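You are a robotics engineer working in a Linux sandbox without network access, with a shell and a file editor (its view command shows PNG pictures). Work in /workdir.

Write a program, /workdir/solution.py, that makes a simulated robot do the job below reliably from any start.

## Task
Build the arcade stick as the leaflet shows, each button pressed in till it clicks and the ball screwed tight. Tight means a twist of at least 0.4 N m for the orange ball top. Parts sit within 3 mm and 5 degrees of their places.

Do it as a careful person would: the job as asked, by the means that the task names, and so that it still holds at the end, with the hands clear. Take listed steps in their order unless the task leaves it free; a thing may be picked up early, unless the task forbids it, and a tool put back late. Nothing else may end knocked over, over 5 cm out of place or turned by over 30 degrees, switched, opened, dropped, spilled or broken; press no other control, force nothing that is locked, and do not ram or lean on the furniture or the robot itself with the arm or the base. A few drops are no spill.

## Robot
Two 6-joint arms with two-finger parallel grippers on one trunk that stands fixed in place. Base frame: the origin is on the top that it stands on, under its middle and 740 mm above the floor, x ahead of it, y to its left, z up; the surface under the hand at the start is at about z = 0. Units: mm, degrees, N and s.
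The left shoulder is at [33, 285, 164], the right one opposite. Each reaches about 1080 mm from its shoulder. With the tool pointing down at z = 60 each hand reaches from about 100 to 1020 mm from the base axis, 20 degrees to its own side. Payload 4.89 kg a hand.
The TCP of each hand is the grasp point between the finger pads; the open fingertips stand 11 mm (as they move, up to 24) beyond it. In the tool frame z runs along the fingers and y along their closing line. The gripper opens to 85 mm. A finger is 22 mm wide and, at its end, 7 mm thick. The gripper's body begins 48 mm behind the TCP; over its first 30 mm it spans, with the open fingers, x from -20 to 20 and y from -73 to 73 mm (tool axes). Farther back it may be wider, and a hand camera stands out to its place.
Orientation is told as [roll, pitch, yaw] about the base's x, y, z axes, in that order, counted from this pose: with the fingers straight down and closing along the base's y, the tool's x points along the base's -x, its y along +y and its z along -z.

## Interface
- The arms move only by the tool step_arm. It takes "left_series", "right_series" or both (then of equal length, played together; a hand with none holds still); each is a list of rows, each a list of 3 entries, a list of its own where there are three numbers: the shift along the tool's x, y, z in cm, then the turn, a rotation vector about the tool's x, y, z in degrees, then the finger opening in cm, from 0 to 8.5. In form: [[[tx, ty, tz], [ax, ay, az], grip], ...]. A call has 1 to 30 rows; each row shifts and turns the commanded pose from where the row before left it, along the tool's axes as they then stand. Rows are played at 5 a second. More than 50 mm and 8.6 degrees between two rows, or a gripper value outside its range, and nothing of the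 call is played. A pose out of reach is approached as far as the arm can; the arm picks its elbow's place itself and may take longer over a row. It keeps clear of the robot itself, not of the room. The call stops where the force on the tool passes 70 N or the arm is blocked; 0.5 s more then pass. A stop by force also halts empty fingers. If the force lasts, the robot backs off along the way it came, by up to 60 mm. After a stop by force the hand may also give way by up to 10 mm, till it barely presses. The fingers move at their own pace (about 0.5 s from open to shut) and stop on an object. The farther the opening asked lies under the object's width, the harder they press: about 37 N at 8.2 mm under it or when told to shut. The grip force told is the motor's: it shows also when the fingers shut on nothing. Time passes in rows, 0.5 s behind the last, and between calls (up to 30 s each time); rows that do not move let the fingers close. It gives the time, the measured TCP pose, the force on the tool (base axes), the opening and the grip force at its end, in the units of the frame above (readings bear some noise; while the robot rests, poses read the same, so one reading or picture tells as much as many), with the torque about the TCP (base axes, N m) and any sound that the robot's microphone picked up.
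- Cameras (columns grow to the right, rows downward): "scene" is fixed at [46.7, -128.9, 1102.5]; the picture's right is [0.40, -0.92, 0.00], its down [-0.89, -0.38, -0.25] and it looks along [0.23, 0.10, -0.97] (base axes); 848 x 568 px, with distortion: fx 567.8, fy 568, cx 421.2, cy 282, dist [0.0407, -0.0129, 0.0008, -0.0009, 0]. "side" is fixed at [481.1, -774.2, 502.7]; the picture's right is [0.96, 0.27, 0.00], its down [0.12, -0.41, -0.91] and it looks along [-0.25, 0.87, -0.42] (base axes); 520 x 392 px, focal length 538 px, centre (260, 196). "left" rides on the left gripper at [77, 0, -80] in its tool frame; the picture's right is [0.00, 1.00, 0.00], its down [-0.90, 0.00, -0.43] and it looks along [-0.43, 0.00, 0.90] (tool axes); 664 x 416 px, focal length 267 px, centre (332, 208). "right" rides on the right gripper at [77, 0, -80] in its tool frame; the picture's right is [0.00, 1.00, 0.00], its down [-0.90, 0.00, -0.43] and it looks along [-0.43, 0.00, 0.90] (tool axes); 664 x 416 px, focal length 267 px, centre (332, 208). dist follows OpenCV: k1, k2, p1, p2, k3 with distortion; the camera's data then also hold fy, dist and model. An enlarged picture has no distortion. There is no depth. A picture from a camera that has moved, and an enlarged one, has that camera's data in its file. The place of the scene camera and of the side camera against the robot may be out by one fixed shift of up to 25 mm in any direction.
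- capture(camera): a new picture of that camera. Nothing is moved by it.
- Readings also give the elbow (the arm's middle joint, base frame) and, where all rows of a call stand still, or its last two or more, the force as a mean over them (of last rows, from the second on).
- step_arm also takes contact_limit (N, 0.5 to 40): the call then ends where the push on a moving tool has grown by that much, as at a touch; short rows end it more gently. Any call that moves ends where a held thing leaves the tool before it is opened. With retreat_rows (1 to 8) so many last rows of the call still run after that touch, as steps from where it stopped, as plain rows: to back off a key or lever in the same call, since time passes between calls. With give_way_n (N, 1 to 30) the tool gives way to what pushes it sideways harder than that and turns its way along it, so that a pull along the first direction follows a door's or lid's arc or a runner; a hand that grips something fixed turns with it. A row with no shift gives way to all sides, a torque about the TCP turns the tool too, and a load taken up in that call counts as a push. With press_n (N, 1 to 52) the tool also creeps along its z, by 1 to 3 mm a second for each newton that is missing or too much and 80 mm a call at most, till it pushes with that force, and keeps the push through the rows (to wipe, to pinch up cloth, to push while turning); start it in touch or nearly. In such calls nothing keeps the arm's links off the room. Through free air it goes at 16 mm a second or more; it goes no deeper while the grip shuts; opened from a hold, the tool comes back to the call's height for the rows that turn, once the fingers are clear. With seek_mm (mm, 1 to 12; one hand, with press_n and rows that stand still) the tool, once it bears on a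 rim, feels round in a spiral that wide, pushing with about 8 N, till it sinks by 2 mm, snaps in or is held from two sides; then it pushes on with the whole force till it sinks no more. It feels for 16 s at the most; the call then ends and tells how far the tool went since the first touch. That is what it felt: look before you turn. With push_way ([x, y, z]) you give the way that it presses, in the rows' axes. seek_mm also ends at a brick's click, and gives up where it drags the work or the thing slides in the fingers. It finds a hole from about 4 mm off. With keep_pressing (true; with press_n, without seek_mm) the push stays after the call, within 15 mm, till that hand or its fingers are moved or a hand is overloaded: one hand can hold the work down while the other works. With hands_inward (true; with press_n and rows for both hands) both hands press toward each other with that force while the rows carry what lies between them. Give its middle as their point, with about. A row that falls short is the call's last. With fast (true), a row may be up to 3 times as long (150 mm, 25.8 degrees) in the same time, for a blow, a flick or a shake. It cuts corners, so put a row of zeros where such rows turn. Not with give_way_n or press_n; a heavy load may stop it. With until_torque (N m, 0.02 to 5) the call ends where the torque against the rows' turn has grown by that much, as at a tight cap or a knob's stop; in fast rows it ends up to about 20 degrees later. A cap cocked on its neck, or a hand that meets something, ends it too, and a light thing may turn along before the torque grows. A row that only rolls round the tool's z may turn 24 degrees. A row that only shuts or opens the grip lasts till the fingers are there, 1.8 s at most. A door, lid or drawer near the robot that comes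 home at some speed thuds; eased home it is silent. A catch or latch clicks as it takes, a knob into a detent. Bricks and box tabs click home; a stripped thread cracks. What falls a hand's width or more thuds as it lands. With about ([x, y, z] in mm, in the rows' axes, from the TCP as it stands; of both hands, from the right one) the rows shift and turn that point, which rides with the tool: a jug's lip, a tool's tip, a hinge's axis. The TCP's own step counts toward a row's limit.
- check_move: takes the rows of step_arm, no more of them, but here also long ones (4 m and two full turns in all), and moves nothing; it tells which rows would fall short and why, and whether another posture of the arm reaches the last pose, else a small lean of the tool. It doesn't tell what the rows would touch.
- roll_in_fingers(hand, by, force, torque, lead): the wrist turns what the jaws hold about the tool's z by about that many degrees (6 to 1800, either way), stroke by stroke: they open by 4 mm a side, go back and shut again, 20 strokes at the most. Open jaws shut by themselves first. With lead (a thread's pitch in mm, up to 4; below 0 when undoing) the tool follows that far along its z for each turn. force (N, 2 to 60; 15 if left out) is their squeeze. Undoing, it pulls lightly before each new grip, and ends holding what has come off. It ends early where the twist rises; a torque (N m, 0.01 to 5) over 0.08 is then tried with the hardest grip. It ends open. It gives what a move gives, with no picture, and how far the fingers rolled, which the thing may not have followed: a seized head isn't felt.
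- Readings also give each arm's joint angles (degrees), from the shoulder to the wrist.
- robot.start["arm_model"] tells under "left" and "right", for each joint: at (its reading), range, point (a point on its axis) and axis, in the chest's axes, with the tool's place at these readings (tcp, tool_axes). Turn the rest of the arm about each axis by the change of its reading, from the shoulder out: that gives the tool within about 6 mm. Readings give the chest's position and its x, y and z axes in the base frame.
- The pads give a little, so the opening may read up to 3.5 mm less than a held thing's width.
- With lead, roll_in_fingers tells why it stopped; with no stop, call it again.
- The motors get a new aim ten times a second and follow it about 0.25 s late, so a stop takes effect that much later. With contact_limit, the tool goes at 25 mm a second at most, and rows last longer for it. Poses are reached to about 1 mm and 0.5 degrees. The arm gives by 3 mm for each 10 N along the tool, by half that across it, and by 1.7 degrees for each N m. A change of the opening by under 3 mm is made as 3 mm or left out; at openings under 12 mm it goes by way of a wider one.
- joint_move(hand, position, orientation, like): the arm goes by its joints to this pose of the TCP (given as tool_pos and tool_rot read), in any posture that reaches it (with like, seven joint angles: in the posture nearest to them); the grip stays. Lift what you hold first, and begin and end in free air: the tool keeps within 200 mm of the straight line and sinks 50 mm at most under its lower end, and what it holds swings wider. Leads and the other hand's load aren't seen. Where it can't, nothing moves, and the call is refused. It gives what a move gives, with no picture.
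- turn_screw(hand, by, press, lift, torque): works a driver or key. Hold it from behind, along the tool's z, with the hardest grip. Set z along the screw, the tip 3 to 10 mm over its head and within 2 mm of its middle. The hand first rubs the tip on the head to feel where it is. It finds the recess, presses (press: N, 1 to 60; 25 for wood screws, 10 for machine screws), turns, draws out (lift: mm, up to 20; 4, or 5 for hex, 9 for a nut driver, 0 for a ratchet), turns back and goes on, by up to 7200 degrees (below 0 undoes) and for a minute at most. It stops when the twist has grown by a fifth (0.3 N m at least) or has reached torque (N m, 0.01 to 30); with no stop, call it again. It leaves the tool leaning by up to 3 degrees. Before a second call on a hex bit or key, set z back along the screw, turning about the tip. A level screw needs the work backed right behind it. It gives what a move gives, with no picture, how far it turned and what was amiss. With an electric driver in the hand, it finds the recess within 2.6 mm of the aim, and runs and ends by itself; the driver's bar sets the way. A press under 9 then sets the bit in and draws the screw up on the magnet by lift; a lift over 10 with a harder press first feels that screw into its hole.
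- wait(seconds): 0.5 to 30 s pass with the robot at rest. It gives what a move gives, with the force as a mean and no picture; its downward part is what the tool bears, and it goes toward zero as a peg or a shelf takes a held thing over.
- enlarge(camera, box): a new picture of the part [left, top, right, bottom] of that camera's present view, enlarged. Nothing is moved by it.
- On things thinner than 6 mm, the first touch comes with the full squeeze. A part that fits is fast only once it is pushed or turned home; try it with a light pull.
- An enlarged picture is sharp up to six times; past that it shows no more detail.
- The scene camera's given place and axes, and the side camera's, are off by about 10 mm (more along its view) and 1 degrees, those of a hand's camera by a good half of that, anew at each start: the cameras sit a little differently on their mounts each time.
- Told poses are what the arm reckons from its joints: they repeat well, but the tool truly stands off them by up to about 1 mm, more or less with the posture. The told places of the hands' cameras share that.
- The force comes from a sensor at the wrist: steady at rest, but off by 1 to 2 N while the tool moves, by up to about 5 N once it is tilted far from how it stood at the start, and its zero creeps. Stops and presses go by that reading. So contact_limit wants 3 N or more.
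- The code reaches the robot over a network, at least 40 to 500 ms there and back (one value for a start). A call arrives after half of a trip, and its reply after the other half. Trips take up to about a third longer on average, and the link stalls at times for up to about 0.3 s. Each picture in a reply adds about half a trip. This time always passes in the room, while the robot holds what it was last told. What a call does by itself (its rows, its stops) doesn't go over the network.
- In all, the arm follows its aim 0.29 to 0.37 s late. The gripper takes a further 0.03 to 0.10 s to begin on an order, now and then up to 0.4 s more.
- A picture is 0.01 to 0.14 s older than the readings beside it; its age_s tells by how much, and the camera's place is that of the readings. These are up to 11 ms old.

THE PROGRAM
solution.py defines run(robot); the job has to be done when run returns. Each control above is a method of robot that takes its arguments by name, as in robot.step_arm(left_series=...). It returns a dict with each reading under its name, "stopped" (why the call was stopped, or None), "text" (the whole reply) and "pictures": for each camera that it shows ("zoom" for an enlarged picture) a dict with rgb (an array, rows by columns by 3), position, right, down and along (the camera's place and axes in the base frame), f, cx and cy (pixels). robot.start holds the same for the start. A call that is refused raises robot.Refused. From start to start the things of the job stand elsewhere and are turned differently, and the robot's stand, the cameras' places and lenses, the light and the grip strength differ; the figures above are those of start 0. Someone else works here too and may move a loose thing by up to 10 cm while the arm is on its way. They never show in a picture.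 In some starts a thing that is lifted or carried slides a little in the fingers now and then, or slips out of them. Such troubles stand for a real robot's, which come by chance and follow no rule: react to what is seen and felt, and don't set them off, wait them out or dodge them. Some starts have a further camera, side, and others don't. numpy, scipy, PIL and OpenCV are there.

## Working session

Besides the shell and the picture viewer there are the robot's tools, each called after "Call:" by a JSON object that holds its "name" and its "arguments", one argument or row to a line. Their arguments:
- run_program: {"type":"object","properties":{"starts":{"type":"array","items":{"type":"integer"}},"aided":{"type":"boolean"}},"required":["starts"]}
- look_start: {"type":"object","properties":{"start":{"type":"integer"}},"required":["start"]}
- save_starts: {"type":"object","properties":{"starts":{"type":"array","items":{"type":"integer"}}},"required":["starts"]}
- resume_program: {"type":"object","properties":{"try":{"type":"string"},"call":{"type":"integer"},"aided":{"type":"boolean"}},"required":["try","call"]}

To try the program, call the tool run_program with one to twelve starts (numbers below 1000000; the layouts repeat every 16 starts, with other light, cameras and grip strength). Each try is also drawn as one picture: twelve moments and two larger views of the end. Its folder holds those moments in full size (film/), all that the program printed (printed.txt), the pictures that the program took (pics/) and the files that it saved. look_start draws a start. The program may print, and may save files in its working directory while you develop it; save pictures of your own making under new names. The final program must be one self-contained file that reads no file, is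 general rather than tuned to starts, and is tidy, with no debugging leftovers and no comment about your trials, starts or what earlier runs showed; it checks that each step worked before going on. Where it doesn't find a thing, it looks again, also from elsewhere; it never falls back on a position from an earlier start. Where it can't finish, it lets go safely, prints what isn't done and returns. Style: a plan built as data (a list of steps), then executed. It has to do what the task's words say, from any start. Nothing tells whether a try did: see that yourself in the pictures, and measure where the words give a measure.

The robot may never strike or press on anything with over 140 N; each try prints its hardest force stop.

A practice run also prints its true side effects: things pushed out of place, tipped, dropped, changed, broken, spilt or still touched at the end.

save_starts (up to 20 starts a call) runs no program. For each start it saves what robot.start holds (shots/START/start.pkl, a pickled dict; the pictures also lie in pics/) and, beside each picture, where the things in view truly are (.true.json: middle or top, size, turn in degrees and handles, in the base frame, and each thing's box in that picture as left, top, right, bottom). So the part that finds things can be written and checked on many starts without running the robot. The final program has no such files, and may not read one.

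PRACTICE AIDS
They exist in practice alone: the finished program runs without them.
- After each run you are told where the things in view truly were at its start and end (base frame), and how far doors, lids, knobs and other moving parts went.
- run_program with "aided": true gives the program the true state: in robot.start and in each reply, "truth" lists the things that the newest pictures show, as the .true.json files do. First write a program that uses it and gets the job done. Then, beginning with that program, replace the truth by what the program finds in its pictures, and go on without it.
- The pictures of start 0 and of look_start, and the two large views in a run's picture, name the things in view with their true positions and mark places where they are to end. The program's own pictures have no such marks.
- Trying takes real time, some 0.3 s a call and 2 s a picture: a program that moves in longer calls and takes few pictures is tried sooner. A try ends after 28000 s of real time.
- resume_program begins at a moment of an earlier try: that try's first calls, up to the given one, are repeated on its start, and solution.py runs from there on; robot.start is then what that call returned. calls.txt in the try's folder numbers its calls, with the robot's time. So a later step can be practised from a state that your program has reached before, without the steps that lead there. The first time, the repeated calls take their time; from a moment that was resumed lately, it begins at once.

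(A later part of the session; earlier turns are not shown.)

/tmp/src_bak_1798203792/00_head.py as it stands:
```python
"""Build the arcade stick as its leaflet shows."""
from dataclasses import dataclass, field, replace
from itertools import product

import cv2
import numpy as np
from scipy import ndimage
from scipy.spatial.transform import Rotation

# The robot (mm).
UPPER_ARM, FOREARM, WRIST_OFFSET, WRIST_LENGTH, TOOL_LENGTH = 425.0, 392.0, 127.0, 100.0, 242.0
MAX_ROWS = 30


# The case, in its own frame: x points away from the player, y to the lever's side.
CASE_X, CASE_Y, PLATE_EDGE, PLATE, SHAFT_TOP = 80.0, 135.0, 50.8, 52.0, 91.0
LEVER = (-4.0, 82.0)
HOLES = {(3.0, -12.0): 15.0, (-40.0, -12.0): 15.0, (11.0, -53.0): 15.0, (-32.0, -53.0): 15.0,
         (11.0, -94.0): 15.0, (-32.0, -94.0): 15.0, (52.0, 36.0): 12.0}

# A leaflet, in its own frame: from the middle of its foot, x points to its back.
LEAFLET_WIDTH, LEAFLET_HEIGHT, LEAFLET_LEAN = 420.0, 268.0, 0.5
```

```bash
cd /workdir && cat src/00_head.py src/10_geometry.py src/20_view.py src/25_case.py
```

```text
"""Build the arcade stick as its leaflet shows."""
from collections import deque
from dataclasses import dataclass, field, replace
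from itertools import cycle, islice, product

import cv2
import numpy as np
from scipy import ndimage
from scipy.spatial.transform import Rotation

# The robot (mm).
UPPER_ARM, FOREARM, WRIST_OFFSET, WRIST_LENGTH, TOOL_LENGTH = 425.0, 392.0, 127.0, 100.0, 242.0
FINGER_WIDTH, WIDE_OPEN, PAD_GIVE = 22.0, 85.0, 0.4
MAX_ROWS = 30
CRUISE = 135.0

# The case, in its own frame: x points away from the player, y to the lever's side.
CASE_X, CASE_Y, PLATE_EDGE, PLATE, SHAFT_TOP = 80.0, 135.0, 50.8, 52.0, 91.0
LEVER, LEVER_HOLE, THREAD_LEAD = (-4.0, 82.0), 11.0, 1.0
HOLES = {(3.0, -12.0): 15.0, (-40.0, -12.0): 15.0, (11.0, -53.0): 15.0, (-32.0, -53.0): 15.0,
         (11.0, -94.0): 15.0, (-32.0, -94.0): 15.0, (52.0, 36.0): 12.0}

# A leaflet, in its own frame: from the middle of its foot, x points to its back.
LEAFLET_WIDTH, LEAFLET_HEIGHT, LEAFLET_LEAN = 420.0, 268.0, 0.5


# ---------------------------------------------------------------- geometry
# A pose is [x, y, z, yaw, pitch, roll] of a tool, in mm and degrees.

UP = np.array([0.0, 0.0, 1.0])
FINGERS_DOWN = np.diag([-1.0, 1.0, -1.0])


class Trouble(Exception):
    """A step went wrong in a way that another attempt may mend."""


def unit(v):
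    v = np.asarray(v, float)
    return v / np.maximum(np.linalg.norm(v, axis=-1, keepdims=True), 1e-9)


def wrap(angle):
    return (angle + 180.0) % 360.0 - 180.0


def heading(yaw):
    return np.array([np.cos(np.radians(yaw)), np.sin(np.radians(yaw)), 0.0])


SPOKES = np.array([heading(angle)[:2] for angle in range(0, 360, 6)])


def angle_between(a, b):
    return float(np.degrees(np.arccos(np.clip(unit(a) @ unit(b), -1, 1))))


def turned(rotvec):
    return Rotation.from_rotvec(rotvec, degrees=True).as_matrix()


def axes_of(pose):
    """The tool's axes as the columns of a matrix, for one pose or many."""
    angles = np.asarray(pose, float)[..., 3:]
    return Rotation.from_euler("ZYX", angles, degrees=True).as_matrix() @ FINGERS_DOWN


def pose_with(point, in_tool, yaw, pitch=0.0):
    """The pose that brings a point of the tool frame to a point of the room."""
    pose = np.array([0.0, 0.0, 0.0, yaw, pitch, 0.0])
    pose[:3] = np.asarray(point, float) - axes_of(pose) @ in_tool
    return pose


def raised(pose, by):
    return pose + [0, 0, by, 0, 0, 0]


def at_height(pose, z):
    return raised(pose, z - pose[2])


def backed(pose, by):
    """The pose drawn back along its fingers."""
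    return pose - [*(by * axes_of(pose)[:, 2]), 0, 0, 0]


def between(a, b, mm, degrees):
    """Poses from a (left out) to b, no more than these steps apart."""
    count = max(np.linalg.norm(b[:3] - a[:3]) / mm, np.abs(b[3:] - a[3:]).sum() / degrees, 1)
    return np.linspace(a, b, int(np.ceil(count)) + 1)[1:]


def along(poses, mm, degrees):
    return np.vstack([between(a, b, mm, degrees) for a, b in zip(poses, poses[1:])])


def circling(pose, depth, drop=0.4, radii=(1.0, 1.6)):
    """Poses that sink from this one in small circles, by drop for each turn."""
    return [raised(pose, -drop * eighth / 8) + [*(radii[eighth // 8 % len(radii)] * heading(45 * eighth)), 0, 0, 0]
            for eighth in range(int(8 * depth / drop))]


def box_distance(points, low, high):
    out = np.maximum(np.asarray(low) - points, points - np.asarray(high))
    return np.linalg.norm(np.maximum(out, 0), axis=-1) + np.minimum(out.max(axis=-1), 0)


def rod_distance(points, a, b, radius):
    a, way = np.asarray(a, float), np.subtract(b, a)
    share = np.clip((points - a) @ way / (way @ way), 0, 1)
    return np.linalg.norm(points - a - share[..., None] * way, axis=-1) - radius


def ball_gap(a, b):
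    """The least gap between two sets of balls (x, y, z, radius), for each pose."""
    apart = np.linalg.norm(a[:, :, None, :3] - b[:, None, :, :3], axis=3)
    return (apart - a[:, :, None, 3] - b[:, None, :, 3]).min(axis=(1, 2))


def crossing(rays):
    """The point nearest to all the rays, each given by two of its points."""
    across = [np.eye(3) - np.outer(unit(b - a), unit(b - a)) for a, b in rays]
    return np.linalg.lstsq(sum(across), sum(m @ a for m, (a, _) in zip(across, rays)), rcond=None)[0]


@dataclass
class Placed:
    """A frame that stands on the table, turned about the vertical."""
    x: float
    y: float
    yaw: float
    z: float = 0.0

    def to_room(self, points):
        return np.asarray(points, float) @ turned(UP * self.yaw).T + [self.x, self.y, self.z]

    def to_own(self, points):
        return (np.asarray(points, float) - [self.x, self.y, self.z]) @ turned(UP * self.yaw)


# ---------------------------------------------------------------- pictures

def axes_in(picture):
    return np.column_stack([picture["right"], picture["down"], picture["along"]])


class Camera:
    """One hand's camera: its lens, its told place on the tool, how it is off that, and how it shows the wood."""

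    def __init__(self, picture, pose):
        self.focal, self.centre = picture["f"], np.array([picture["cx"], picture["cy"]])
        self.size = np.array(picture["rgb"].shape[1::-1])
        self.axes = axes_of(pose).T @ axes_in(picture)
        self.place, self.shift, self.mount = np.zeros(3), np.zeros(3), np.zeros(6)
        self.calibrated, self.wood = False, None
        self.sums = np.diag([0, 0, 0, 0.01, 0.01, 0])[:5]
        self.locate(picture, pose)

    def locate(self, picture, pose):
        """The tool's pose as the picture tells it, which is steadier than the reading.

        The camera's told place is the tool's, plus its place on the tool, plus a small level shift.
        """
        terms = np.column_stack([axes_in(picture) @ self.axes.T, np.eye(3)[:, :2]])
        self.sums += terms.T @ np.column_stack([terms, picture["position"] - pose[:3]])
        values = np.linalg.solve(self.sums[:, :5], self.sums[:, 5])
        self.place, self.shift[:2] = values[:3], values[3:]
        return np.array([*(picture["position"] - terms @ values), *pose[3:]])

    def box(self, point, span):
        """The part of the picture that shows span mm all round a point of the tool frame."""
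        own = ((point - self.place) @ self.axes - self.mount[:3]) @ turned(self.mount[3:])
        half = self.size * np.clip(self.focal * span / own[2] / self.size[1], 1 / 12, 1 / 2)
        middle = np.clip(self.centre + self.focal * own[:2] / own[2], half, self.size - half)
        return [int(edge) for edge in (*(middle - half), *(middle + half))]


class View:
    """One picture of a hand's camera, with the hand's pose at the time."""

    def __init__(self, picture, camera, pose, opening):
        self.camera, self.pose, self.opening = camera, pose, opening
        self.focal, self.centre = picture["f"], np.array([picture["cx"], picture["cy"]]) - 0.5
        self.told_place, self.told_axes = np.array(picture["position"], float), axes_in(picture)
        self.rgb = np.asarray(picture["rgb"], np.float32)
        self.free = self.beside_fingers()
        red, green, blue = cv2.split(np.log(cv2.GaussianBlur(self.rgb, (0, 0), 0.9) + 6))
        self.tones = np.dstack([red - green, blue - green, np.maximum(np.maximum(red, green), blue)])
        if camera.wood is None:
            warm = self.free & (np.abs(self.tones - (0.2, -0.38, 5.0)) < (0.14, 0.19, 0.7)).all(axis=2)
            camera.wood = np.median(self.tones[warm], axis=0) if warm.any() else np.array([0.2, -0.36, 5.0])
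        self.tones -= camera.wood.astype(np.float32)
        wood = self.free & (np.hypot(self.tones[..., 0], self.tones[..., 1]) < 0.1)
        if wood.mean() > 0.03:
            self.tones[..., 2] -= np.median(self.tones[..., 2][wood])

    def stance(self, mount=None):
        """The camera's place, and its axes as columns."""
        mount = self.camera.mount if mount is None else mount
        return self.told_place - self.camera.shift + self.told_axes @ mount[:3], self.told_axes @ turned(mount[3:])

    def project(self, points, mount=None):
        place, axes = self.stance(mount)
        own = (np.asarray(points, float) - place) @ axes
        return self.centre + self.focal * own[..., :2] / np.maximum(own[..., 2:], 1.0)

    def scale(self, points):
        """Pixels to the millimetre at these points."""
        place, axes = self.stance()
        return self.focal / np.maximum((np.asarray(points, float) - place) @ axes[:, 2], 1.0)

    def onto(self, pixels, z):
        """Where the rays through the pixels meet the level z."""
        place, axes = self.stance()
        flat = (np.asarray(pixels, float) - self.centre) / self.focal
        rays = flat @ axes[:, :2].T + axes[:, 2]
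        return place + rays * (z - place[2]) / np.minimum(rays[..., 2:], -0.05)

    def beside_fingers(self):
        """Which pixels the hand's own fingers leave free."""
        free = np.ones(self.rgb.shape[:2], np.uint8)
        tip, pad = tip_reach(self.opening), self.opening / 2
        slack = 1.0 if self.camera.calibrated else 4.0
        pieces = ([(12, pad, pad + 8.5, tip), (12, pad, pad + 9, tip - 50)],
                  [(8, pad + 4, pad + 12, tip - 12), (8, pad + 4, pad + 19, tip - 45)],
                  [(14, pad + 4, pad + 24, tip - 45), (19, pad / 2, pad / 2 + 50, -58)])
        for side, piece in product((1, -1), pieces):
            corners = [(i * (x + slack), side * y, z + slack) for x, inner, outer, z in piece
                       for i in (1, -1) for y in (inner - slack, outer + slack)]
            pixels = self.project(self.pose[:3] + np.array(corners) @ axes_of(self.pose).T)
            cv2.fillConvexPoly(free, cv2.convexHull(np.round(pixels).astype(np.int32)), 0)
        return free > 0

    @staticmethod
    def sample(image, pixels):
        at = np.asarray(pixels, np.float32)
        grid = at.reshape(at.shape[0], -1, 2)
        values = cv2.remap(np.asarray(image, np.float32), grid, None, cv2.INTER_LINEAR)
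        return values.reshape(at.shape[:-1] + image.shape[2:])

    def shows(self, pixels):
        return self.sample(self.free, pixels) > 0.99

    def mask(self, colour):
        """The pixels of a colour."""
        return self.free & COLOURS[colour](*np.moveaxis(self.tones, 2, 0))

    def edges(self, pixels, normals, reach, contrasts):
        """How far along each normal, within reach pixels, the clearest edge lies, and how clear it is.

        Each of the contrasts is a way in which the tones may change across the edge, going outward.
        """
        step = max(0.5, reach / 24)
        offsets = np.arange(-np.ceil(reach / step) - 2, np.ceil(reach / step) + 3) * step
        line = pixels[:, None] + offsets[:, None] * normals[:, None]
        tones = self.sample(self.tones, line) @ np.transpose(contrasts)
        seen = ndimage.minimum_filter1d(self.shows(line), 5, axis=1)[:, 2:-2]
        slope = (tones[:, 4:] + tones[:, 3:-1] - tones[:, 1:-3] - tones[:, :-4]).max(axis=2) / 2 * seen
        best = (slope * np.exp(-0.5 * (offsets[2:-2] / reach) ** 2)).argmax(axis=1)
        across = offsets[best + 2, None] + np.linspace(-3, 3, 13)
        colours = self.sample(self.rgb, pixels[:, None] + across[..., None] * normals[:, None])
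        colours = colours - colours[:, :1]
        gone = (colours * colours[:, -1:]).sum(axis=2) / np.maximum((colours[:, -1:] ** 2).sum(axis=2), 1.0)
        return across[:, -1] + 0.25 - 0.5 * np.clip(gone, 0, 1).sum(axis=1), slope[np.arange(len(best)), best]


# Colours as tests on redness, blueness and brightness, all as logarithms against the table's wood.
COLOURS = {
    "wood": lambda red, blue, bright: (np.abs(red - 0.015) < 0.075) & (np.abs(blue + 0.02) < 0.13) & (bright > -1.2),
    "plate": lambda red, blue, bright: (red < -0.16) & (blue > 0.2) & (blue < 0.68) & (np.abs(bright + 1) < 0.75),
    "red": lambda red, blue, bright: (red > 0.38) & (blue > -0.13),
    "orange": lambda red, blue, bright: (red > 0.3) & (blue < -0.15),
    "yellow": lambda red, blue, bright: (red < 0.25) & (blue < -0.28),
    "blue": lambda red, blue, bright: (red < -0.33) & (blue > 0.64),
    "white": lambda red, blue, bright: (np.abs(red + 0.15) < 0.08) & (np.abs(blue - 0.25) < 0.11) & (bright > -0.75),
    "black": lambda red, blue, bright: bright < -0.9,
}
# How those three change from a part of a colour to what lies around it.
CONTRASTS = {"red": ((-1, 0, 0),), "orange": ((-1, 0.3, 0), (0, 0, 0.5)), "yellow": ((0, 1, 0),),
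             "blue": ((0.7, -0.7, 0),), "white": ((1.2, -1.2, 0), (-0.7, 0.7, -0.5)), "black": ((0.3, -0.3, 0.6),)}


def fit_edges(views, contour, place, start, loose, contrasts, reaches):
    """Fit a model to the edges in the views.

    contour(values, view) gives the model's points that show as an edge, with their normals in the picture;
    place(values, view, points) gives their pixels and the pixels to the millimetre. The values are held to
    their start within about loose. Gives the values, and the share of the contour that lies on an edge.
    """
    values = start = np.asarray(start, float)
    for reach in reaches:
        marks = []
        for view in views:
            points, normals = contour(values, view)
            if len(points) < 8:
                continue
            pixels, scale = place(values, view, points)
            seen = view.shows(pixels)
            if seen.sum() >= 8:
                offsets, clear = view.edges(pixels[seen], normals[seen], max(reach * scale, 2.5), contrasts)
                marks.append((view, points[seen], normals[seen], pixels[seen] + offsets[:, None] * normals[seen],
                              max(scale, 2.0), clear > 0.03))
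        if not marks:
            return start, 0.0

        def apart(trial):
            return np.concatenate([((place(trial, view, points)[0] - edge) * normals).sum(axis=1) / scale
                                   for view, points, normals, edge, scale, _ in marks])

        clear = np.concatenate([mark[-1] for mark in marks])
        for _ in range(3):
            now = apart(values)
            slopes = np.column_stack([apart(values + nudge) - now for nudge in 0.02 * np.eye(len(start))]) / 0.02
            trust = clear / (1 + (now / (0.25 * reach)) ** 2) / (0.5 * reach) ** 2
            values = values - np.linalg.solve(slopes.T @ (trust[:, None] * slopes) + np.diag(np.power(loose, -2.0)),
                                              slopes.T @ (trust * now) + (values - start) / np.square(loose))
    return values, float(np.mean(clear & (np.abs(apart(values)) < 0.45)))


# ---------------------------------------------------------------- the case and the leaflets

CELL = 3.0
GRID = np.stack(np.meshgrid(np.arange(-90, 750, CELL), np.arange(-720, 720, CELL), indexing="ij"), axis=-1)
CASE_CONTRASTS = ((0.7, -0.7, 0.4), (0.0, 0.0, -0.3))


def from_above(views, colour, z):
    """For each cell of the grid at level z: the share of the views that show the colour there, and their count."""
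    points = np.dstack([GRID, np.full(GRID.shape[:2], z)])
    hits, count = np.zeros((2, *GRID.shape[:2]))
    for view in views:
        pixels = view.project(points)
        seen = view.shows(pixels) & (np.linalg.norm(points - view.stance()[0], axis=2) < 1.7 * view.stance()[0][2])
        hits += seen * view.sample(view.mask(colour), pixels)
        count += seen
    return hits / np.maximum(count, 1), count


def matches(layers, pattern, radius, yaws):
    """How well a pattern fits the layers at each cell, at its best yaw, and that yaw."""
    span = np.arange(-(radius // CELL), radius // CELL + 1) * CELL
    cells = np.stack(np.meshgrid(span, span, [0.0], indexing="ij"), axis=-1)[:, :, 0]
    best, best_yaw = np.full(GRID.shape[:2], -np.inf), np.zeros(GRID.shape[:2])
    for yaw in yaws:
        x, y, _ = np.moveaxis(Placed(0, 0, yaw).to_own(cells), -1, 0)
        score = sum(cv2.filter2D(np.float32(layer), -1, np.float32(weights), borderType=cv2.BORDER_CONSTANT)
                    for layer, weights in zip(layers, pattern(x, y)))
        best_yaw[score > best] = yaw
        best = np.maximum(best, score)
    return best, best_yaw


def share(mask):
    return mask / mask.sum()


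def spot_case(views):
    """Roughly where the case stands: a dark oblong with its holes, or None."""
    def pattern(x, y):
        out = np.maximum(np.abs(x) - CASE_X, np.abs(y) - CASE_Y)
        holes = sum(share(np.hypot(x - u, y - v) < radius - 2) - share(np.hypot(x + u, y + v) < radius - 2)
                    for (u, v), radius in HOLES.items())
        return [0.5 * share(out < 0) + 0.5 * share((out < 0) & (out > -15)) - share((out > 0) & (out < 15))
                - 0.05 * holes]

    score, yaw = matches([from_above(views, "plate", PLATE)[0]], pattern, 180, range(-180, 180, 3))
    best = np.unravel_index(score.argmax(), score.shape)
    return Placed(*GRID[best], yaw[best]) if score[best] > 0.5 else None


def spot_table_ends(views):
    """How far the table's wood runs ahead and to the left; walls may stand there."""
    wood = ndimage.binary_opening(from_above(views, "wood", 0.0)[0] > 0.5, np.ones((7, 7)))
    patches, _ = ndimage.label(wood)
    table = patches == np.bincount(patches[wood], minlength=1).argmax()
    return GRID[table].max(axis=0)


def spot_leaflets(views, far_wall):
    """Where leaflets stand: by the long straight foot where paper meets the table."""
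    def pattern(x, y):
        side = np.abs(y) - LEAFLET_WIDTH / 2
        front, back = share((side < 0) & (x < 0) & (x > -12)), share((side < 0) & (x > 0) & (x < 12))
        ends = share((side > 0) & (side < 30) & (np.abs(x) < 9))
        return [0.5 * front - back + 0.15 * ends, 0.5 * back - front - 0.15 * ends]

    layers = [from_above(views, colour, 0.0)[0] for colour in ("wood", "white")]
    score, yaw = matches(layers, pattern, 250, np.arange(-30, 31, 1.5))
    score[GRID[..., 0] > far_wall - 40] = 0
    leaflets = []
    while score.max() > 0.3:
        best = np.unravel_index(score.argmax(), score.shape)
        leaflets.append(Placed(*GRID[best], yaw[best]))
        score[np.abs(GRID[..., 1] - GRID[best][1]) < 0.9 * LEAFLET_WIDTH] = 0
    return leaflets


def case_edges(case, view):
    """Points on the plate's outline, with their normals in the picture; a thin strip of wall would blur an edge."""
    eye, half = case.to_own(view.stance()[0]), (CASE_X, CASE_Y)
    points, ways = [np.zeros((0, 3))], [np.zeros((0, 3))]
    for axis, sign in product((0, 1), (1, -1)):
        if not -3 < sign * eye[axis] - half[axis] < 25:
            way = np.cross(UP, sign * np.eye(3)[axis])
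            run = np.arange(4 - half[1 - axis], half[1 - axis] - 3, 3)[:, None]
            points.append(sign * half[axis] * np.eye(3)[axis] + PLATE_EDGE * UP + run * way)
            ways.append(np.tile(way, (len(run), 1)))
    points, ways = np.vstack(points), np.vstack(ways)
    run = unit(view.project(case.to_room(points + ways)) - view.project(case.to_room(points)))
    return points, run[:, ::-1] * (-1, 1)


def fit_case(views, case, reaches, camera=None):
    """The case's exact place and how well it fits; with a camera, that camera's mount is fitted along."""
    def place(values, view, points):
        points = Placed(*values[:3]).to_room(points)
        return view.project(points, values[3:] if camera else None), float(np.median(view.scale(points)))

    def contour(values, view):
        return case_edges(Placed(*values[:3]), view)

    start, loose = [case.x, case.y, case.yaw], [10, 10, 5]
    if camera:
        start, loose = [*start, *camera.mount], [*loose, 5, 5, 10, 0.7, 0.7, 0.7]
    values, fit = fit_edges(views, contour, place, start, loose, CASE_CONTRASTS, reaches)
    if camera and fit > 0.6:
        camera.mount, camera.calibrated = values[3:], True
    return Placed(*values[:3]), fit


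def fit_hole(view, middle, radius):
    """How far a hole in the plate is off this middle, by the near half of its rim, and how well that fits."""
    rim = np.column_stack([SPOKES, np.zeros(len(SPOKES))])
    rim = rim[rim @ unit((view.stance()[0] - middle) * (1, 1, 0)) > 0.1]

    def place(values, _, points):
        return view.project(middle + [*values, 0] + radius * points), float(view.scale(middle))

    def contour(values, _):
        run = unit(place(values, view, rim + 0.01 * np.cross(UP, rim))[0] - place(values, view, rim)[0])
        return rim, run[:, ::-1] * (-1, 1)

    return fit_edges([view], contour, place, (0, 0), (3, 3), ((0, 0, 0.5),), (3, 1.5, 1, 1))
```

```bash
cd /workdir && cat src/30_parts.py src/40_arm.py src/45_room.py
```

```text
# ---------------------------------------------------------------- the parts

@dataclass(frozen=True)
class Kind:
    """A kind of part: a round thing made of convex pieces, each a run of (radius, height over its middle).

    It is gripped at the height hold, with the fingertips depth beyond that, asking squeeze under its width.
    It can still be set in when it sits askew in the fingers by that many degrees. A rim that is not quite round
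    is uneven.
    """
    name: str
    colour: str
    pieces: tuple
    hold: float = 8.0
    depth: float = 11.0
    squeeze: float = 8.0
    askew: float = 8.0
    uneven: bool = False
    either_way_up: bool = False

    @property
    def head(self):
        """What shows of it once its body is down a hole."""
        return replace(self, pieces=self.pieces[1:] or self.pieces)

    @property
    def rings(self):
        return np.vstack(self.pieces)

    @property
    def width(self):
        return 2 * self.rings[:, 0].max()

    @property
    def area(self):
        """About how large its outline is, seen at a slant."""
        return 0.7 * self.width * (self.width + 0.45 * np.ptp(self.rings[:, 1]))

    def extent(self, axis, way):
        """How far the part reaches from its middle along a direction."""
        lean = np.clip(axis @ way, -1, 1)
        return float((self.rings @ (np.sqrt(1 - lean ** 2), lean)).max())


def button(name, colour, radius):
    body = ((radius - 2.6, -14.8), (radius - 1.7, -13.6), (radius - 1.7, 7))
    flange = ((radius, 7), (radius, 9.3), (radius - 3, 10.5))
    cap = ((radius - 4.5, 10), (radius - 4.5, 13.3), (radius - 6, 14.3), (radius / 3, 15))
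    return Kind(name, colour, (body, flange, cap))


BALL_RADIUS, BALL_FLAT = 17.5, 15.5
RED, YELLOW, BLUE = (button(colour + " button", colour, 16.5) for colour in ("red", "yellow", "blue"))
WHITE = button("white button", "white", 13.5)
SLEEVE = Kind("sleeve", "black", (((6, -15), (6, 15)),), either_way_up=True)
WASHER = Kind("washer", "white", (((19, -1), (19, 1)),), hold=0.0, squeeze=6.0, askew=90.0, uneven=True,
              either_way_up=True)
BALL = Kind("ball top", "orange", (tuple((BALL_RADIUS * np.cos(angle), BALL_RADIUS * np.sin(angle)) for angle in
                                         np.linspace(-np.arcsin(BALL_FLAT / BALL_RADIUS), np.pi / 2, 20)),),
            hold=0.0, depth=9.5)


@dataclass
class Part:
    """A part as it was seen: its middle, the way its top points, and how well that fits the pictures."""
    kind: Kind
    middle: np.ndarray
    axis: np.ndarray = field(default_factory=UP.copy)
    fit: float = 0.0

    @property
    def axes(self):
        side = unit(np.cross(self.axis, np.eye(3)[np.abs(self.axis).argmin()]))
        return np.column_stack([side, np.cross(self.axis, side), self.axis])

    @property
    def bottom(self):
        return self.middle[2] - self.kind.extent(self.axis, -UP)

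    @property
    def tilt(self):
        return angle_between(self.axis, UP)

    @property
    def upright_pitch(self):
        """For a part in the tool's frame: the hand's pitch that stands it upright."""
        return float(np.degrees(np.arctan2(self.axis[0], -self.axis[2])))

    def to_tool(self, pose):
        return replace(self, middle=(self.middle - pose[:3]) @ axes_of(pose), axis=self.axis @ axes_of(pose))

    def to_room(self, pose):
        return replace(self, middle=pose[:3] + axes_of(pose) @ self.middle, axis=axes_of(pose) @ self.axis)

    def hulls(self, view, axes=None):
        """For each piece, the corners of its outline in a view: in the part's own frame, and in pixels."""
        for piece in self.kind.pieces:
            own = np.vstack([np.column_stack([radius * SPOKES, np.full(len(SPOKES), z)]) for radius, z in piece])
            pixels = np.float32(view.project(self.middle + own @ (self.axes if axes is None else axes).T))
            corners = cv2.convexHull(pixels, returnPoints=False)[:, 0]
            yield own[corners], pixels[corners]

    def outline(self, view, axes):
        """Points all round the part's outline in a view, in its own frame, and their normals in the picture."""
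        hulls, points, normals = list(self.hulls(view, axes)), [], []
        step = max(0.8 * view.scale(self.middle), 1.0)
        for own, pixels in hulls:
            own, pixels = np.vstack([own, own[:1]]), np.vstack([pixels, pixels[:1]])
            way = np.concatenate([[0], np.cumsum(np.linalg.norm(np.diff(pixels, axis=0), axis=1))])
            stops = np.arange(0, way[-1], step)
            own, pixels = (np.column_stack([np.interp(stops, way, c) for c in a.T]) for a in (own, pixels))
            run = unit(np.roll(pixels, -1, axis=0) - np.roll(pixels, 1, axis=0))
            bare = [sum(cv2.pointPolygonTest(hull, tuple(pixel), True) > -step / 2 for _, hull in hulls) < 2
                    for pixel in pixels]
            points.append(own[bare])
            normals.append(run[bare, ::-1] * (1, -1))
        return np.vstack(points), np.vstack(normals)

    def shadow(self, view):
        """The pixels that the part covers."""
        covered = np.zeros(view.free.shape, np.uint8)
        for _, pixels in self.hulls(view):
            cv2.fillConvexPoly(covered, np.round(pixels).astype(np.int32), 1)
        return covered > 0

    def fitted(self, views, reaches, shift=(6.0, 6.0, 6.0), lean=0.01, frame=np.eye(3), floor=-np.inf):
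        """The part as the views show it above the floor.

        It is free to shift (mm, along the frame's axes) and to lean (degrees) by about so much.
        """
        own_axes = self.axes

        def posed(values):
            return self.middle + frame @ values[:3], own_axes @ turned([*values[3:], 0])

        def contour(values, view):
            middle, axes = posed(values)
            points, normals = replace(self, middle=middle).outline(view, axes)
            above = middle[2] + points @ axes[2] > floor
            return points[above], normals[above]

        def place(values, view, points):
            middle, axes = posed(values)
            return view.project(middle + points @ axes.T), float(view.scale(middle))

        values, fit = fit_edges(views, contour, place, np.zeros(5), [*shift, lean, lean],
                                CONTRASTS[self.kind.colour], reaches)
        middle, axes = posed(values)
        return Part(self.kind, middle, axes[:, 2], fit)

    def has_colour(self, views):
        """Whether the views show the part's colour within its outline."""
        inside = [view.mask(self.kind.colour)[self.shadow(view) & view.free] for view in views]
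        return np.concatenate([[False], *inside]).mean() > 0.3


def best_of(parts):
    return max(parts, key=lambda part: part.fit)


def recognise(kind, middle, views):
    """The part that the views show about there, whichever way up it is."""
    part = Part(kind, middle).fitted(views, (6, 3, 1.5, 1))
    if part.fit > 0.85 or kind is BALL:
        return part
    sunk = replace(Part(kind.head, middle - 10 * UP).fitted(views, (6, 3, 1.5, 1)), kind=kind)
    axes = [UP, -UP] + [heading(yaw) + rise * UP for yaw in range(0, 360, 30) for rise in (0.0, 1.0)]
    other = best_of(Part(kind, middle, unit(axis)).fitted(views, (8, 4, 2, 1), lean=20) for axis in axes)
    other = other.fitted(views, (2, 1, 1), lean=10)
    if kind.either_way_up and other.axis[2] < 0:
        other.axis = -other.axis
    part = best_of([part, sunk]) if abs(sunk.middle[2] - PLATE + 4) < 5 else part
    return other if other.fit > part.fit + 0.05 else part


def ball_outline(ball, view):
    """Directions from the ball's middle to its outline in a view, the outline's radius along each, and where it shows.

    The rim mirrors the table, so the outline is the outermost place that differs from what lies behind it.
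    """
    sight = view.stance()[0] - ball.middle
    sine = BALL_RADIUS / np.linalg.norm(sight)
    rim = np.column_stack([np.sqrt(1 - sine ** 2) * SPOKES, np.full(len(SPOKES), sine)])
    rim = rim @ replace(ball, axis=unit(sight)).axes.T
    radii = BALL_RADIUS + np.arange(2.0, -3.5, -0.1)
    pixels = view.project(ball.middle + radii[:, None, None] * rim)
    tones = view.sample(cv2.GaussianBlur(view.tones, (0, 0), 1.2), pixels)
    red, _, bright = np.moveaxis(tones - tones[:6].mean(axis=0), 2, 0)
    covered = np.maximum.accumulate(np.clip(np.maximum(red / 0.1, np.abs(bright) / 0.2) - 0.5, 0, 1))
    return rim, radii[-1] + 0.1 * covered.sum(axis=0), view.shows(pixels).all(axis=0) & (red[-1] > 0.15)


def orient_ball(ball, views, ground):
    """The ball with the axis that best explains its height, the dents in its outline and the bore in its flat side."""
    heights = np.linspace(-1, 1, 4000)
    flats = np.sqrt(1 - heights[:, None] ** 2) * [heading(137.508 * i) for i in range(len(heights))]
    flats = (flats + np.outer(heights, UP))[(heights == -1) | (heights > -BALL_FLAT / BALL_RADIUS)]
    side = unit(np.cross(flats, (0.6, 0.8, 0.01)))
    circle = SPOKES[::6] @ np.stack([side, np.cross(flats, side)], axis=1)
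    score = np.clip(20 * (ground + BALL_RADIUS - 0.55 - ball.middle[2]), -10, 25) * (flats[:, 2] == -1)
    for view in views:
        sight = view.stance()[0] - ball.middle
        rim, radii, seen = ball_outline(ball, view)
        if seen.mean() < 0.7:
            continue
        across, deep = flats @ rim.T, np.abs(flats @ unit(sight - BALL_RADIUS * rim).T)
        cut = np.arccos(BALL_FLAT / np.maximum(BALL_RADIUS * np.hypot(across, deep), BALL_FLAT))
        misfit = (radii - BALL_RADIUS * np.cos(np.maximum(cut - np.arctan2(deep, across), 0)))[:, seen]
        drift = np.column_stack([SPOKES, np.ones(len(SPOKES))])[seen]
        for limit in (1.0, 0.4):
            misfit -= np.clip(misfit, -limit, limit) @ drift @ np.linalg.pinv(drift)
        score -= np.minimum((misfit / 0.4) ** 2, 2).sum(axis=1)

        middles = ball.middle + BALL_FLAT * flats[:, None]
        bore, face = (view.sample(view.tones[..., 2], view.project(middles + radius * circle)) for radius in (1.8, 5))
        facing = np.clip((flats @ unit(sight) - 0.2) / 0.3, 0, 1)
        score += 40 * facing * (np.clip(np.median(face, axis=1) - bore.mean(axis=1), 0, 0.9) - 0.3)
    return replace(ball, axis=-flats[score.argmax()])


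def blobs(view, kind):
    """The compact patches of a part's colour: their middle, their pixel count, and how bare it is around them."""
    mask = view.mask(kind.colour)
    scale = view.scale(view.onto(np.array(mask.shape[::-1]) / 2, 20.0))
    if kind.colour == "black":
        size = int(22 * scale) | 1
        bright = np.ascontiguousarray(view.tones[..., 2])
        mask = view.free & (cv2.morphologyEx(bright, cv2.MORPH_BLACKHAT, np.ones((size, size))) > 0.6)
        mask &= bright < -0.5
    size = int(2 * scale) | 1
    mask = cv2.morphologyEx(np.uint8(mask), cv2.MORPH_OPEN, np.ones((max(size, 3),) * 2))
    for contour in cv2.findContours(mask, cv2.RETR_EXTERNAL, cv2.CHAIN_APPROX_NONE)[0]:
        moments, radius = cv2.moments(contour), cv2.minEnclosingCircle(contour)[1]
        area = moments["m00"] + len(contour) / 2
        if moments["m00"] > 8 and area > 0.3 * np.pi * radius ** 2:
            middle = np.array([moments["m10"], moments["m01"]]) / moments["m00"]
            ring = middle + (radius + 2 + 4 * scale) * SPOKES
            seen = view.shows(ring)
            red, _, bright = view.sample(view.tones, ring).T
            if seen.mean() > 0.6:
                yield middle, area, float(np.mean(((red > -0.07) & (bright > -1.3))[seen]))


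# ---------------------------------------------------------------- the arms

def tip_reach(opening):
    """How far the fingertips stand beyond the TCP."""
    return np.sqrt(57.15 ** 2 - (opening / 2 - 5.4) ** 2) - 32.9


def tip_height(pose, opening):
    """The height of the fingertips' lowest corner."""
    pitch = np.radians(pose[4])
    return pose[2] - tip_reach(opening) * np.cos(pitch) - FINGER_WIDTH / 2 * abs(np.sin(pitch))


def hand_balls(opening):
    """Balls (x, y, z, radius in the tool frame) that fill out the gripper and its camera."""
    tip, pad = tip_reach(opening), opening / 2
    finger = [(7.5, pad + 3.5, tip - 3.5, 4), (7.5, pad + 3.5, tip - 11, 4.5), (4, pad + 7, tip - 21, 8),
              (4, pad + 8, tip - 33, 9), (11, pad + 8, tip - 46, 9), (6, pad + 24, tip - 51, 9),
              (4, pad / 2 + 42, -48, 12), (4, 58, -72, 14), (0, 22, -68, 21)]
    body = [(0, 0, -100, 40), (0, 0, -128, 41), (0, 0, -160, 43), (0, 0, -195, 46),
            (82, 0, -92, 28), (52, 0, -112, 15)]
    return np.array([(x * i, y * j, z, r) for x, y, z, r in finger for i in (1, -1) for j in (1, -1)] + body)


class Arm:
    """One arm: its readings, its shape in any pose, and its plain moves."""

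    def __init__(self, robot, hand):
        self.robot, self.hand = robot, hand
        self.side = 1 if hand == "left" else -1
        model = robot.start["arm_model"][hand]
        joints = np.array(model["point"]) + robot.start["chest position"]
        self.base = joints[0]
        self.read(robot.start)
        self.asked_opening = min(self.opening, WIDE_OPEN)
        self.held = None
        self.camera = Camera(robot.start["pictures"][hand], self.pose)
        self.park = np.array([self.base[0] + 60, self.base[1] - self.side * 300, 690, -self.side * 10, 0, 0.0])

    def read(self, reply):
        roll, pitch, yaw = reply[self.hand + "_tool_rot"]
        self.pose = self.unwound(np.array([*reply[self.hand + "_tool_pos"], yaw, pitch, roll]))
        self.opening = reply[self.hand + "_opening"]
        self.squeezes = reply[self.hand + "_finger_force"] > 3.0
        return reply

    def plane(self, wrist):
        """The angle of the vertical plane in which the arm folds to bring its wrist there."""
        way = wrist[..., :2] - self.base[:2]
        offset = np.arcsin(np.minimum(WRIST_OFFSET / np.linalg.norm(way, axis=-1), 1))
        return np.arctan2(way[..., 1], way[..., 0]) + self.side * offset

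    def unwound(self, pose):
        """The same pose, with its yaw as the last joint can reach it."""
        ahead = np.degrees(self.plane(pose[:3] - TOOL_LENGTH * axes_of(pose)[:, 2]))
        return np.array([*pose[:3], ahead + wrap(pose[3] - ahead), *pose[4:]])

    def shape(self, poses, opening, held=None):
        """Balls (x, y, z, radius) of hand, wrist, forearm and upper arm, and which poses are in reach."""
        tool = axes_of(poses)
        wrist = poses[:, :3] - TOOL_LENGTH * tool[:, :, 2]
        plane = self.plane(wrist)
        ahead = np.stack([np.cos(plane), np.sin(plane), 0 * plane], axis=1)
        inward = self.side * np.cross(ahead, UP)
        bend = self.side * np.cross(inward, tool[:, :, 2])
        knee = wrist - WRIST_LENGTH * unit(bend)
        span = knee - WRIST_OFFSET * inward - self.base
        out, rise = (span * ahead).sum(axis=1), span[:, 2]
        length = np.hypot(out, rise)
        lean = np.arctan2(out, rise) - np.arccos(
            np.clip((UPPER_ARM ** 2 + length ** 2 - FOREARM ** 2) / (2 * UPPER_ARM * length), -1, 1))
        upper = UPPER_ARM * (np.sin(lean)[:, None] * ahead + np.cos(lean)[:, None] * UP)
        twist = np.degrees(np.arctan2((tool[:, :, 1] * bend).sum(axis=1), -(tool[:, :, 0] * bend).sum(axis=1)))
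        in_reach = ((length > 165) & (length < UPPER_ARM + FOREARM - 5) & (np.abs(twist) < 168)
                    & (np.abs(poses[:, 3] - np.degrees(plane)) < 200) & (np.linalg.norm(bend, axis=1) > 0.45)
                    & (np.linalg.norm(wrist[:, :2] - self.base[:2], axis=1) > WRIST_OFFSET + 25))

        def chain(a, b, radius, count):
            points = np.linspace(a, b, count, axis=1)
            return np.concatenate([points, np.full((*points.shape[:2], 1), radius)], axis=2)

        own = np.vstack([hand_balls(opening), *([(*held.middle, 19.0)] if held else [])])
        hand = np.concatenate([poses[:, None, :3] + own[:, :3] @ tool.transpose(0, 2, 1),
                               np.tile(own[:, 3:], (len(poses), 1, 1))], axis=2)
        base, shoulder = np.tile(self.base, (len(poses), 1)), self.base + 145 * inward
        wrists = [chain(wrist, knee, 62, 2), chain(knee - 60 * inward, knee - 120 * inward, 60, 2)]
        forearm = chain(base + upper, base + span, 50, 9)
        trunk = [chain(base * [1, 1, 0], base, 75, 4), chain(base, shoulder, 68, 3),
                 chain(shoulder, shoulder + upper, 56, 8), chain(shoulder + upper, base + upper, 66, 3)]
        return hand, np.concatenate(wrists, axis=1), forearm, np.concatenate(trunk, axis=1), in_reach

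    def rows(self, poses, opening):
        rows, last = [], self.pose
        for pose in poses:
            tool = axes_of(last)
            turn = Rotation.from_matrix(tool.T @ axes_of(pose)).as_rotvec(degrees=True)
            rows.append([(tool.T @ (pose[:3] - last[:3]) / 10).tolist(), turn.tolist(), opening / 10])
            last = pose
        return rows

    def play(self, rows, **options):
        return self.read(self.robot.step_arm(**{self.hand + "_series": rows}, **options))

    def can_reach(self, poses):
        """The robot's own word on whether it can follow these poses and keep clear of itself."""
        for mm, degrees in ((50, 25), (100, 45), (200, 90)):
            rows = self.rows(along([self.pose, *poses], mm, degrees), self.asked_opening)
            if len(rows) <= MAX_ROWS:
                break
        try:
            return "fall short" not in self.robot.check_move(**{self.hand + "_series": rows})["text"]
        except self.robot.Refused:
            return False

    def move(self, *poses, mm=35, **options):
        """Go through the poses in straight lines; the last reply tells whether something stopped it."""
        rows = self.rows(along([self.pose, *poses], mm, 8), self.asked_opening)
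        for first in range(0, len(rows), MAX_ROWS):
            reply = self.play(rows[first:first + MAX_ROWS], **options)
            if reply["stopped"]:
                break
        return reply

    def hold_still(self, rows=1, **options):
        return self.play([[[0, 0, 0], [0, 0, 0], self.asked_opening / 10]] * rows, **options)

    def grip(self, opening, **options):
        self.asked_opening = float(np.clip(opening, 0, WIDE_OPEN))
        return self.hold_still(**options)

    def roll(self, by, torque):
        """Turn what lies between the fingers down its thread; gives why that stopped early, if it did."""
        reply = self.read(self.robot.roll_in_fingers(hand=self.hand, by=by, force=15, torque=torque, lead=THREAD_LEAD))
        self.asked_opening = min(self.opening, WIDE_OPEN)
        return reply["stopped"]

    def look(self, point=None, span=40.0):
        """A picture of the hand's camera: the whole of it, or enlarged round a point."""
        if point is None:
            picture = self.robot.capture(camera=self.hand)["pictures"][self.hand]
        else:
            box = self.camera.box((point - self.pose[:3]) @ axes_of(self.pose), span)
            picture = self.robot.enlarge(camera=self.hand, box=box)["pictures"]["zoom"]
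        self.pose = self.camera.locate(picture, self.pose)
        return View(picture, self.camera, self.pose, self.opening)


# ---------------------------------------------------------------- the room

class Room:
    """What is known to stand where, and how far a point is from it."""

    def __init__(self, arms):
        self.bases = [arm.base for arm in arms]
        self.fitted = []
        self.case, self.leaflets = None, []
        self.nearest_walls = 680.0, max(base[1] for base in self.bases) + 115
        self.far_wall, self.left_wall = self.nearest_walls
        self.far_wall = max(self.far_wall, *(arm.pose[0] + 70 for arm in arms))

    def furnish(self, case, views):
        self.case = case
        self.far_wall, self.left_wall = np.maximum(spot_table_ends(views), self.nearest_walls)
        self.leaflets = spot_leaflets(views, self.far_wall)

    def distance(self, points):
        x, y, z = np.moveaxis(points, -1, 0)
        gaps = [self.left_wall - y, self.far_wall - x,
                box_distance(points, (-105, -28, 0), (72, 28, 104)),
                rod_distance(points, (0, 0, 0), (0, 0, 20), 56),
                rod_distance(points, (0, 0, 100), (-150, 0, 780), 26),
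                box_distance(points, (-200, -75, 750), (-50, 75, 900))]
        if self.case is None:
            return np.min(gaps + [np.maximum(z - LEAFLET_HEIGHT, 300 - x), z - SHAFT_TOP], axis=0)
        for leaflet in self.leaflets:
            back, side, _ = np.moveaxis(leaflet.to_own(points), -1, 0)
            face = (LEAFLET_LEAN * z - back) / np.hypot(1, LEAFLET_LEAN)
            out = np.stack([np.maximum(face, z - LEAFLET_HEIGHT), np.abs(side) - LEAFLET_WIDTH / 2])
            gaps.append(np.linalg.norm(np.maximum(out, 0), axis=0) + np.minimum(out.max(axis=0), 0))
        own = self.case.to_own(points)
        gaps.append(box_distance(own, (-CASE_X, -CASE_Y, 0), (CASE_X, CASE_Y, PLATE)))
        gaps.append(rod_distance(own, (*LEVER, PLATE), (*LEVER, SHAFT_TOP - 6), 6))
        return np.min(gaps, axis=0)

    def ground(self, point):
        """The height of what lies under a point: the case's plate or the table."""
        return PLATE if (np.abs(self.case.to_own(point)[:2]) < (CASE_X, CASE_Y)).all() else 0.0

    def in_sight(self, eye, point):
        """Whether nothing known stands between the two."""
        ray = np.linspace(eye, point + 20 * unit(eye - point), 40)
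        feet = [rod_distance(ray, base * (1, 1, 0), base, 78) for base in self.bases]
        return min(self.distance(ray).min(), np.min(feet)) > -5

    def is_fitted(self, kind, point):
        """Whether a part of that colour has already been built in there."""
        own = self.case.to_own(point)[:2]
        return any(other.colour == kind.colour and np.hypot(*(own - seat[:2])) < 15 for other, seat in self.fitted)

    def sightings(self, kind, views):
        """Where a loose part of this kind seems to be, each place with a measure of doubt."""
        for view in views:
            eye, axes = view.stance()
            for pixel, area, bare in blobs(view, kind):
                point = view.onto(pixel, PLATE + 12)
                if not self.ground(point):
                    point = view.onto(pixel, 18.0)
                odd = abs(np.log(area / view.scale(point) ** 2 * (unit(point - eye) @ axes[:, 2]) / kind.area))
                if (odd < 0.9 and point[0] > -70 and (bare > 0.5 or self.ground(point))
                        and angle_between(eye - point, UP) < 58 and self.in_sight(eye, point)
                        and not self.is_fitted(kind, point)):
                    yield odd + 1 - bare + np.hypot(point[0] - self.case.x, point[1] - self.case.y) / 600, point

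    def free_spots(self, views, near):
        """Bare places on the table that the views show: first the near ones that a hand can get at from all sides."""
        wood, count = from_above(views, "wood", 0.0)
        bare = ndimage.distance_transform_edt((wood > 0.6) & (count > 0))[::5, ::5] * CELL
        spots = np.column_stack([GRID[::5, ::5][bare > 35], np.zeros((bare > 35).sum())])
        room = np.min([self.distance(spots + 120 * UP)]
                      + [np.linalg.norm((spots - base)[:, :2], axis=1) - 160 for base in self.bases], axis=0)
        cost = np.linalg.norm(spots - near, axis=1) - 5 * np.minimum(bare[bare > 35], 65) - 3 * np.minimum(room, 130)
        return spots[cost.argsort()]
```

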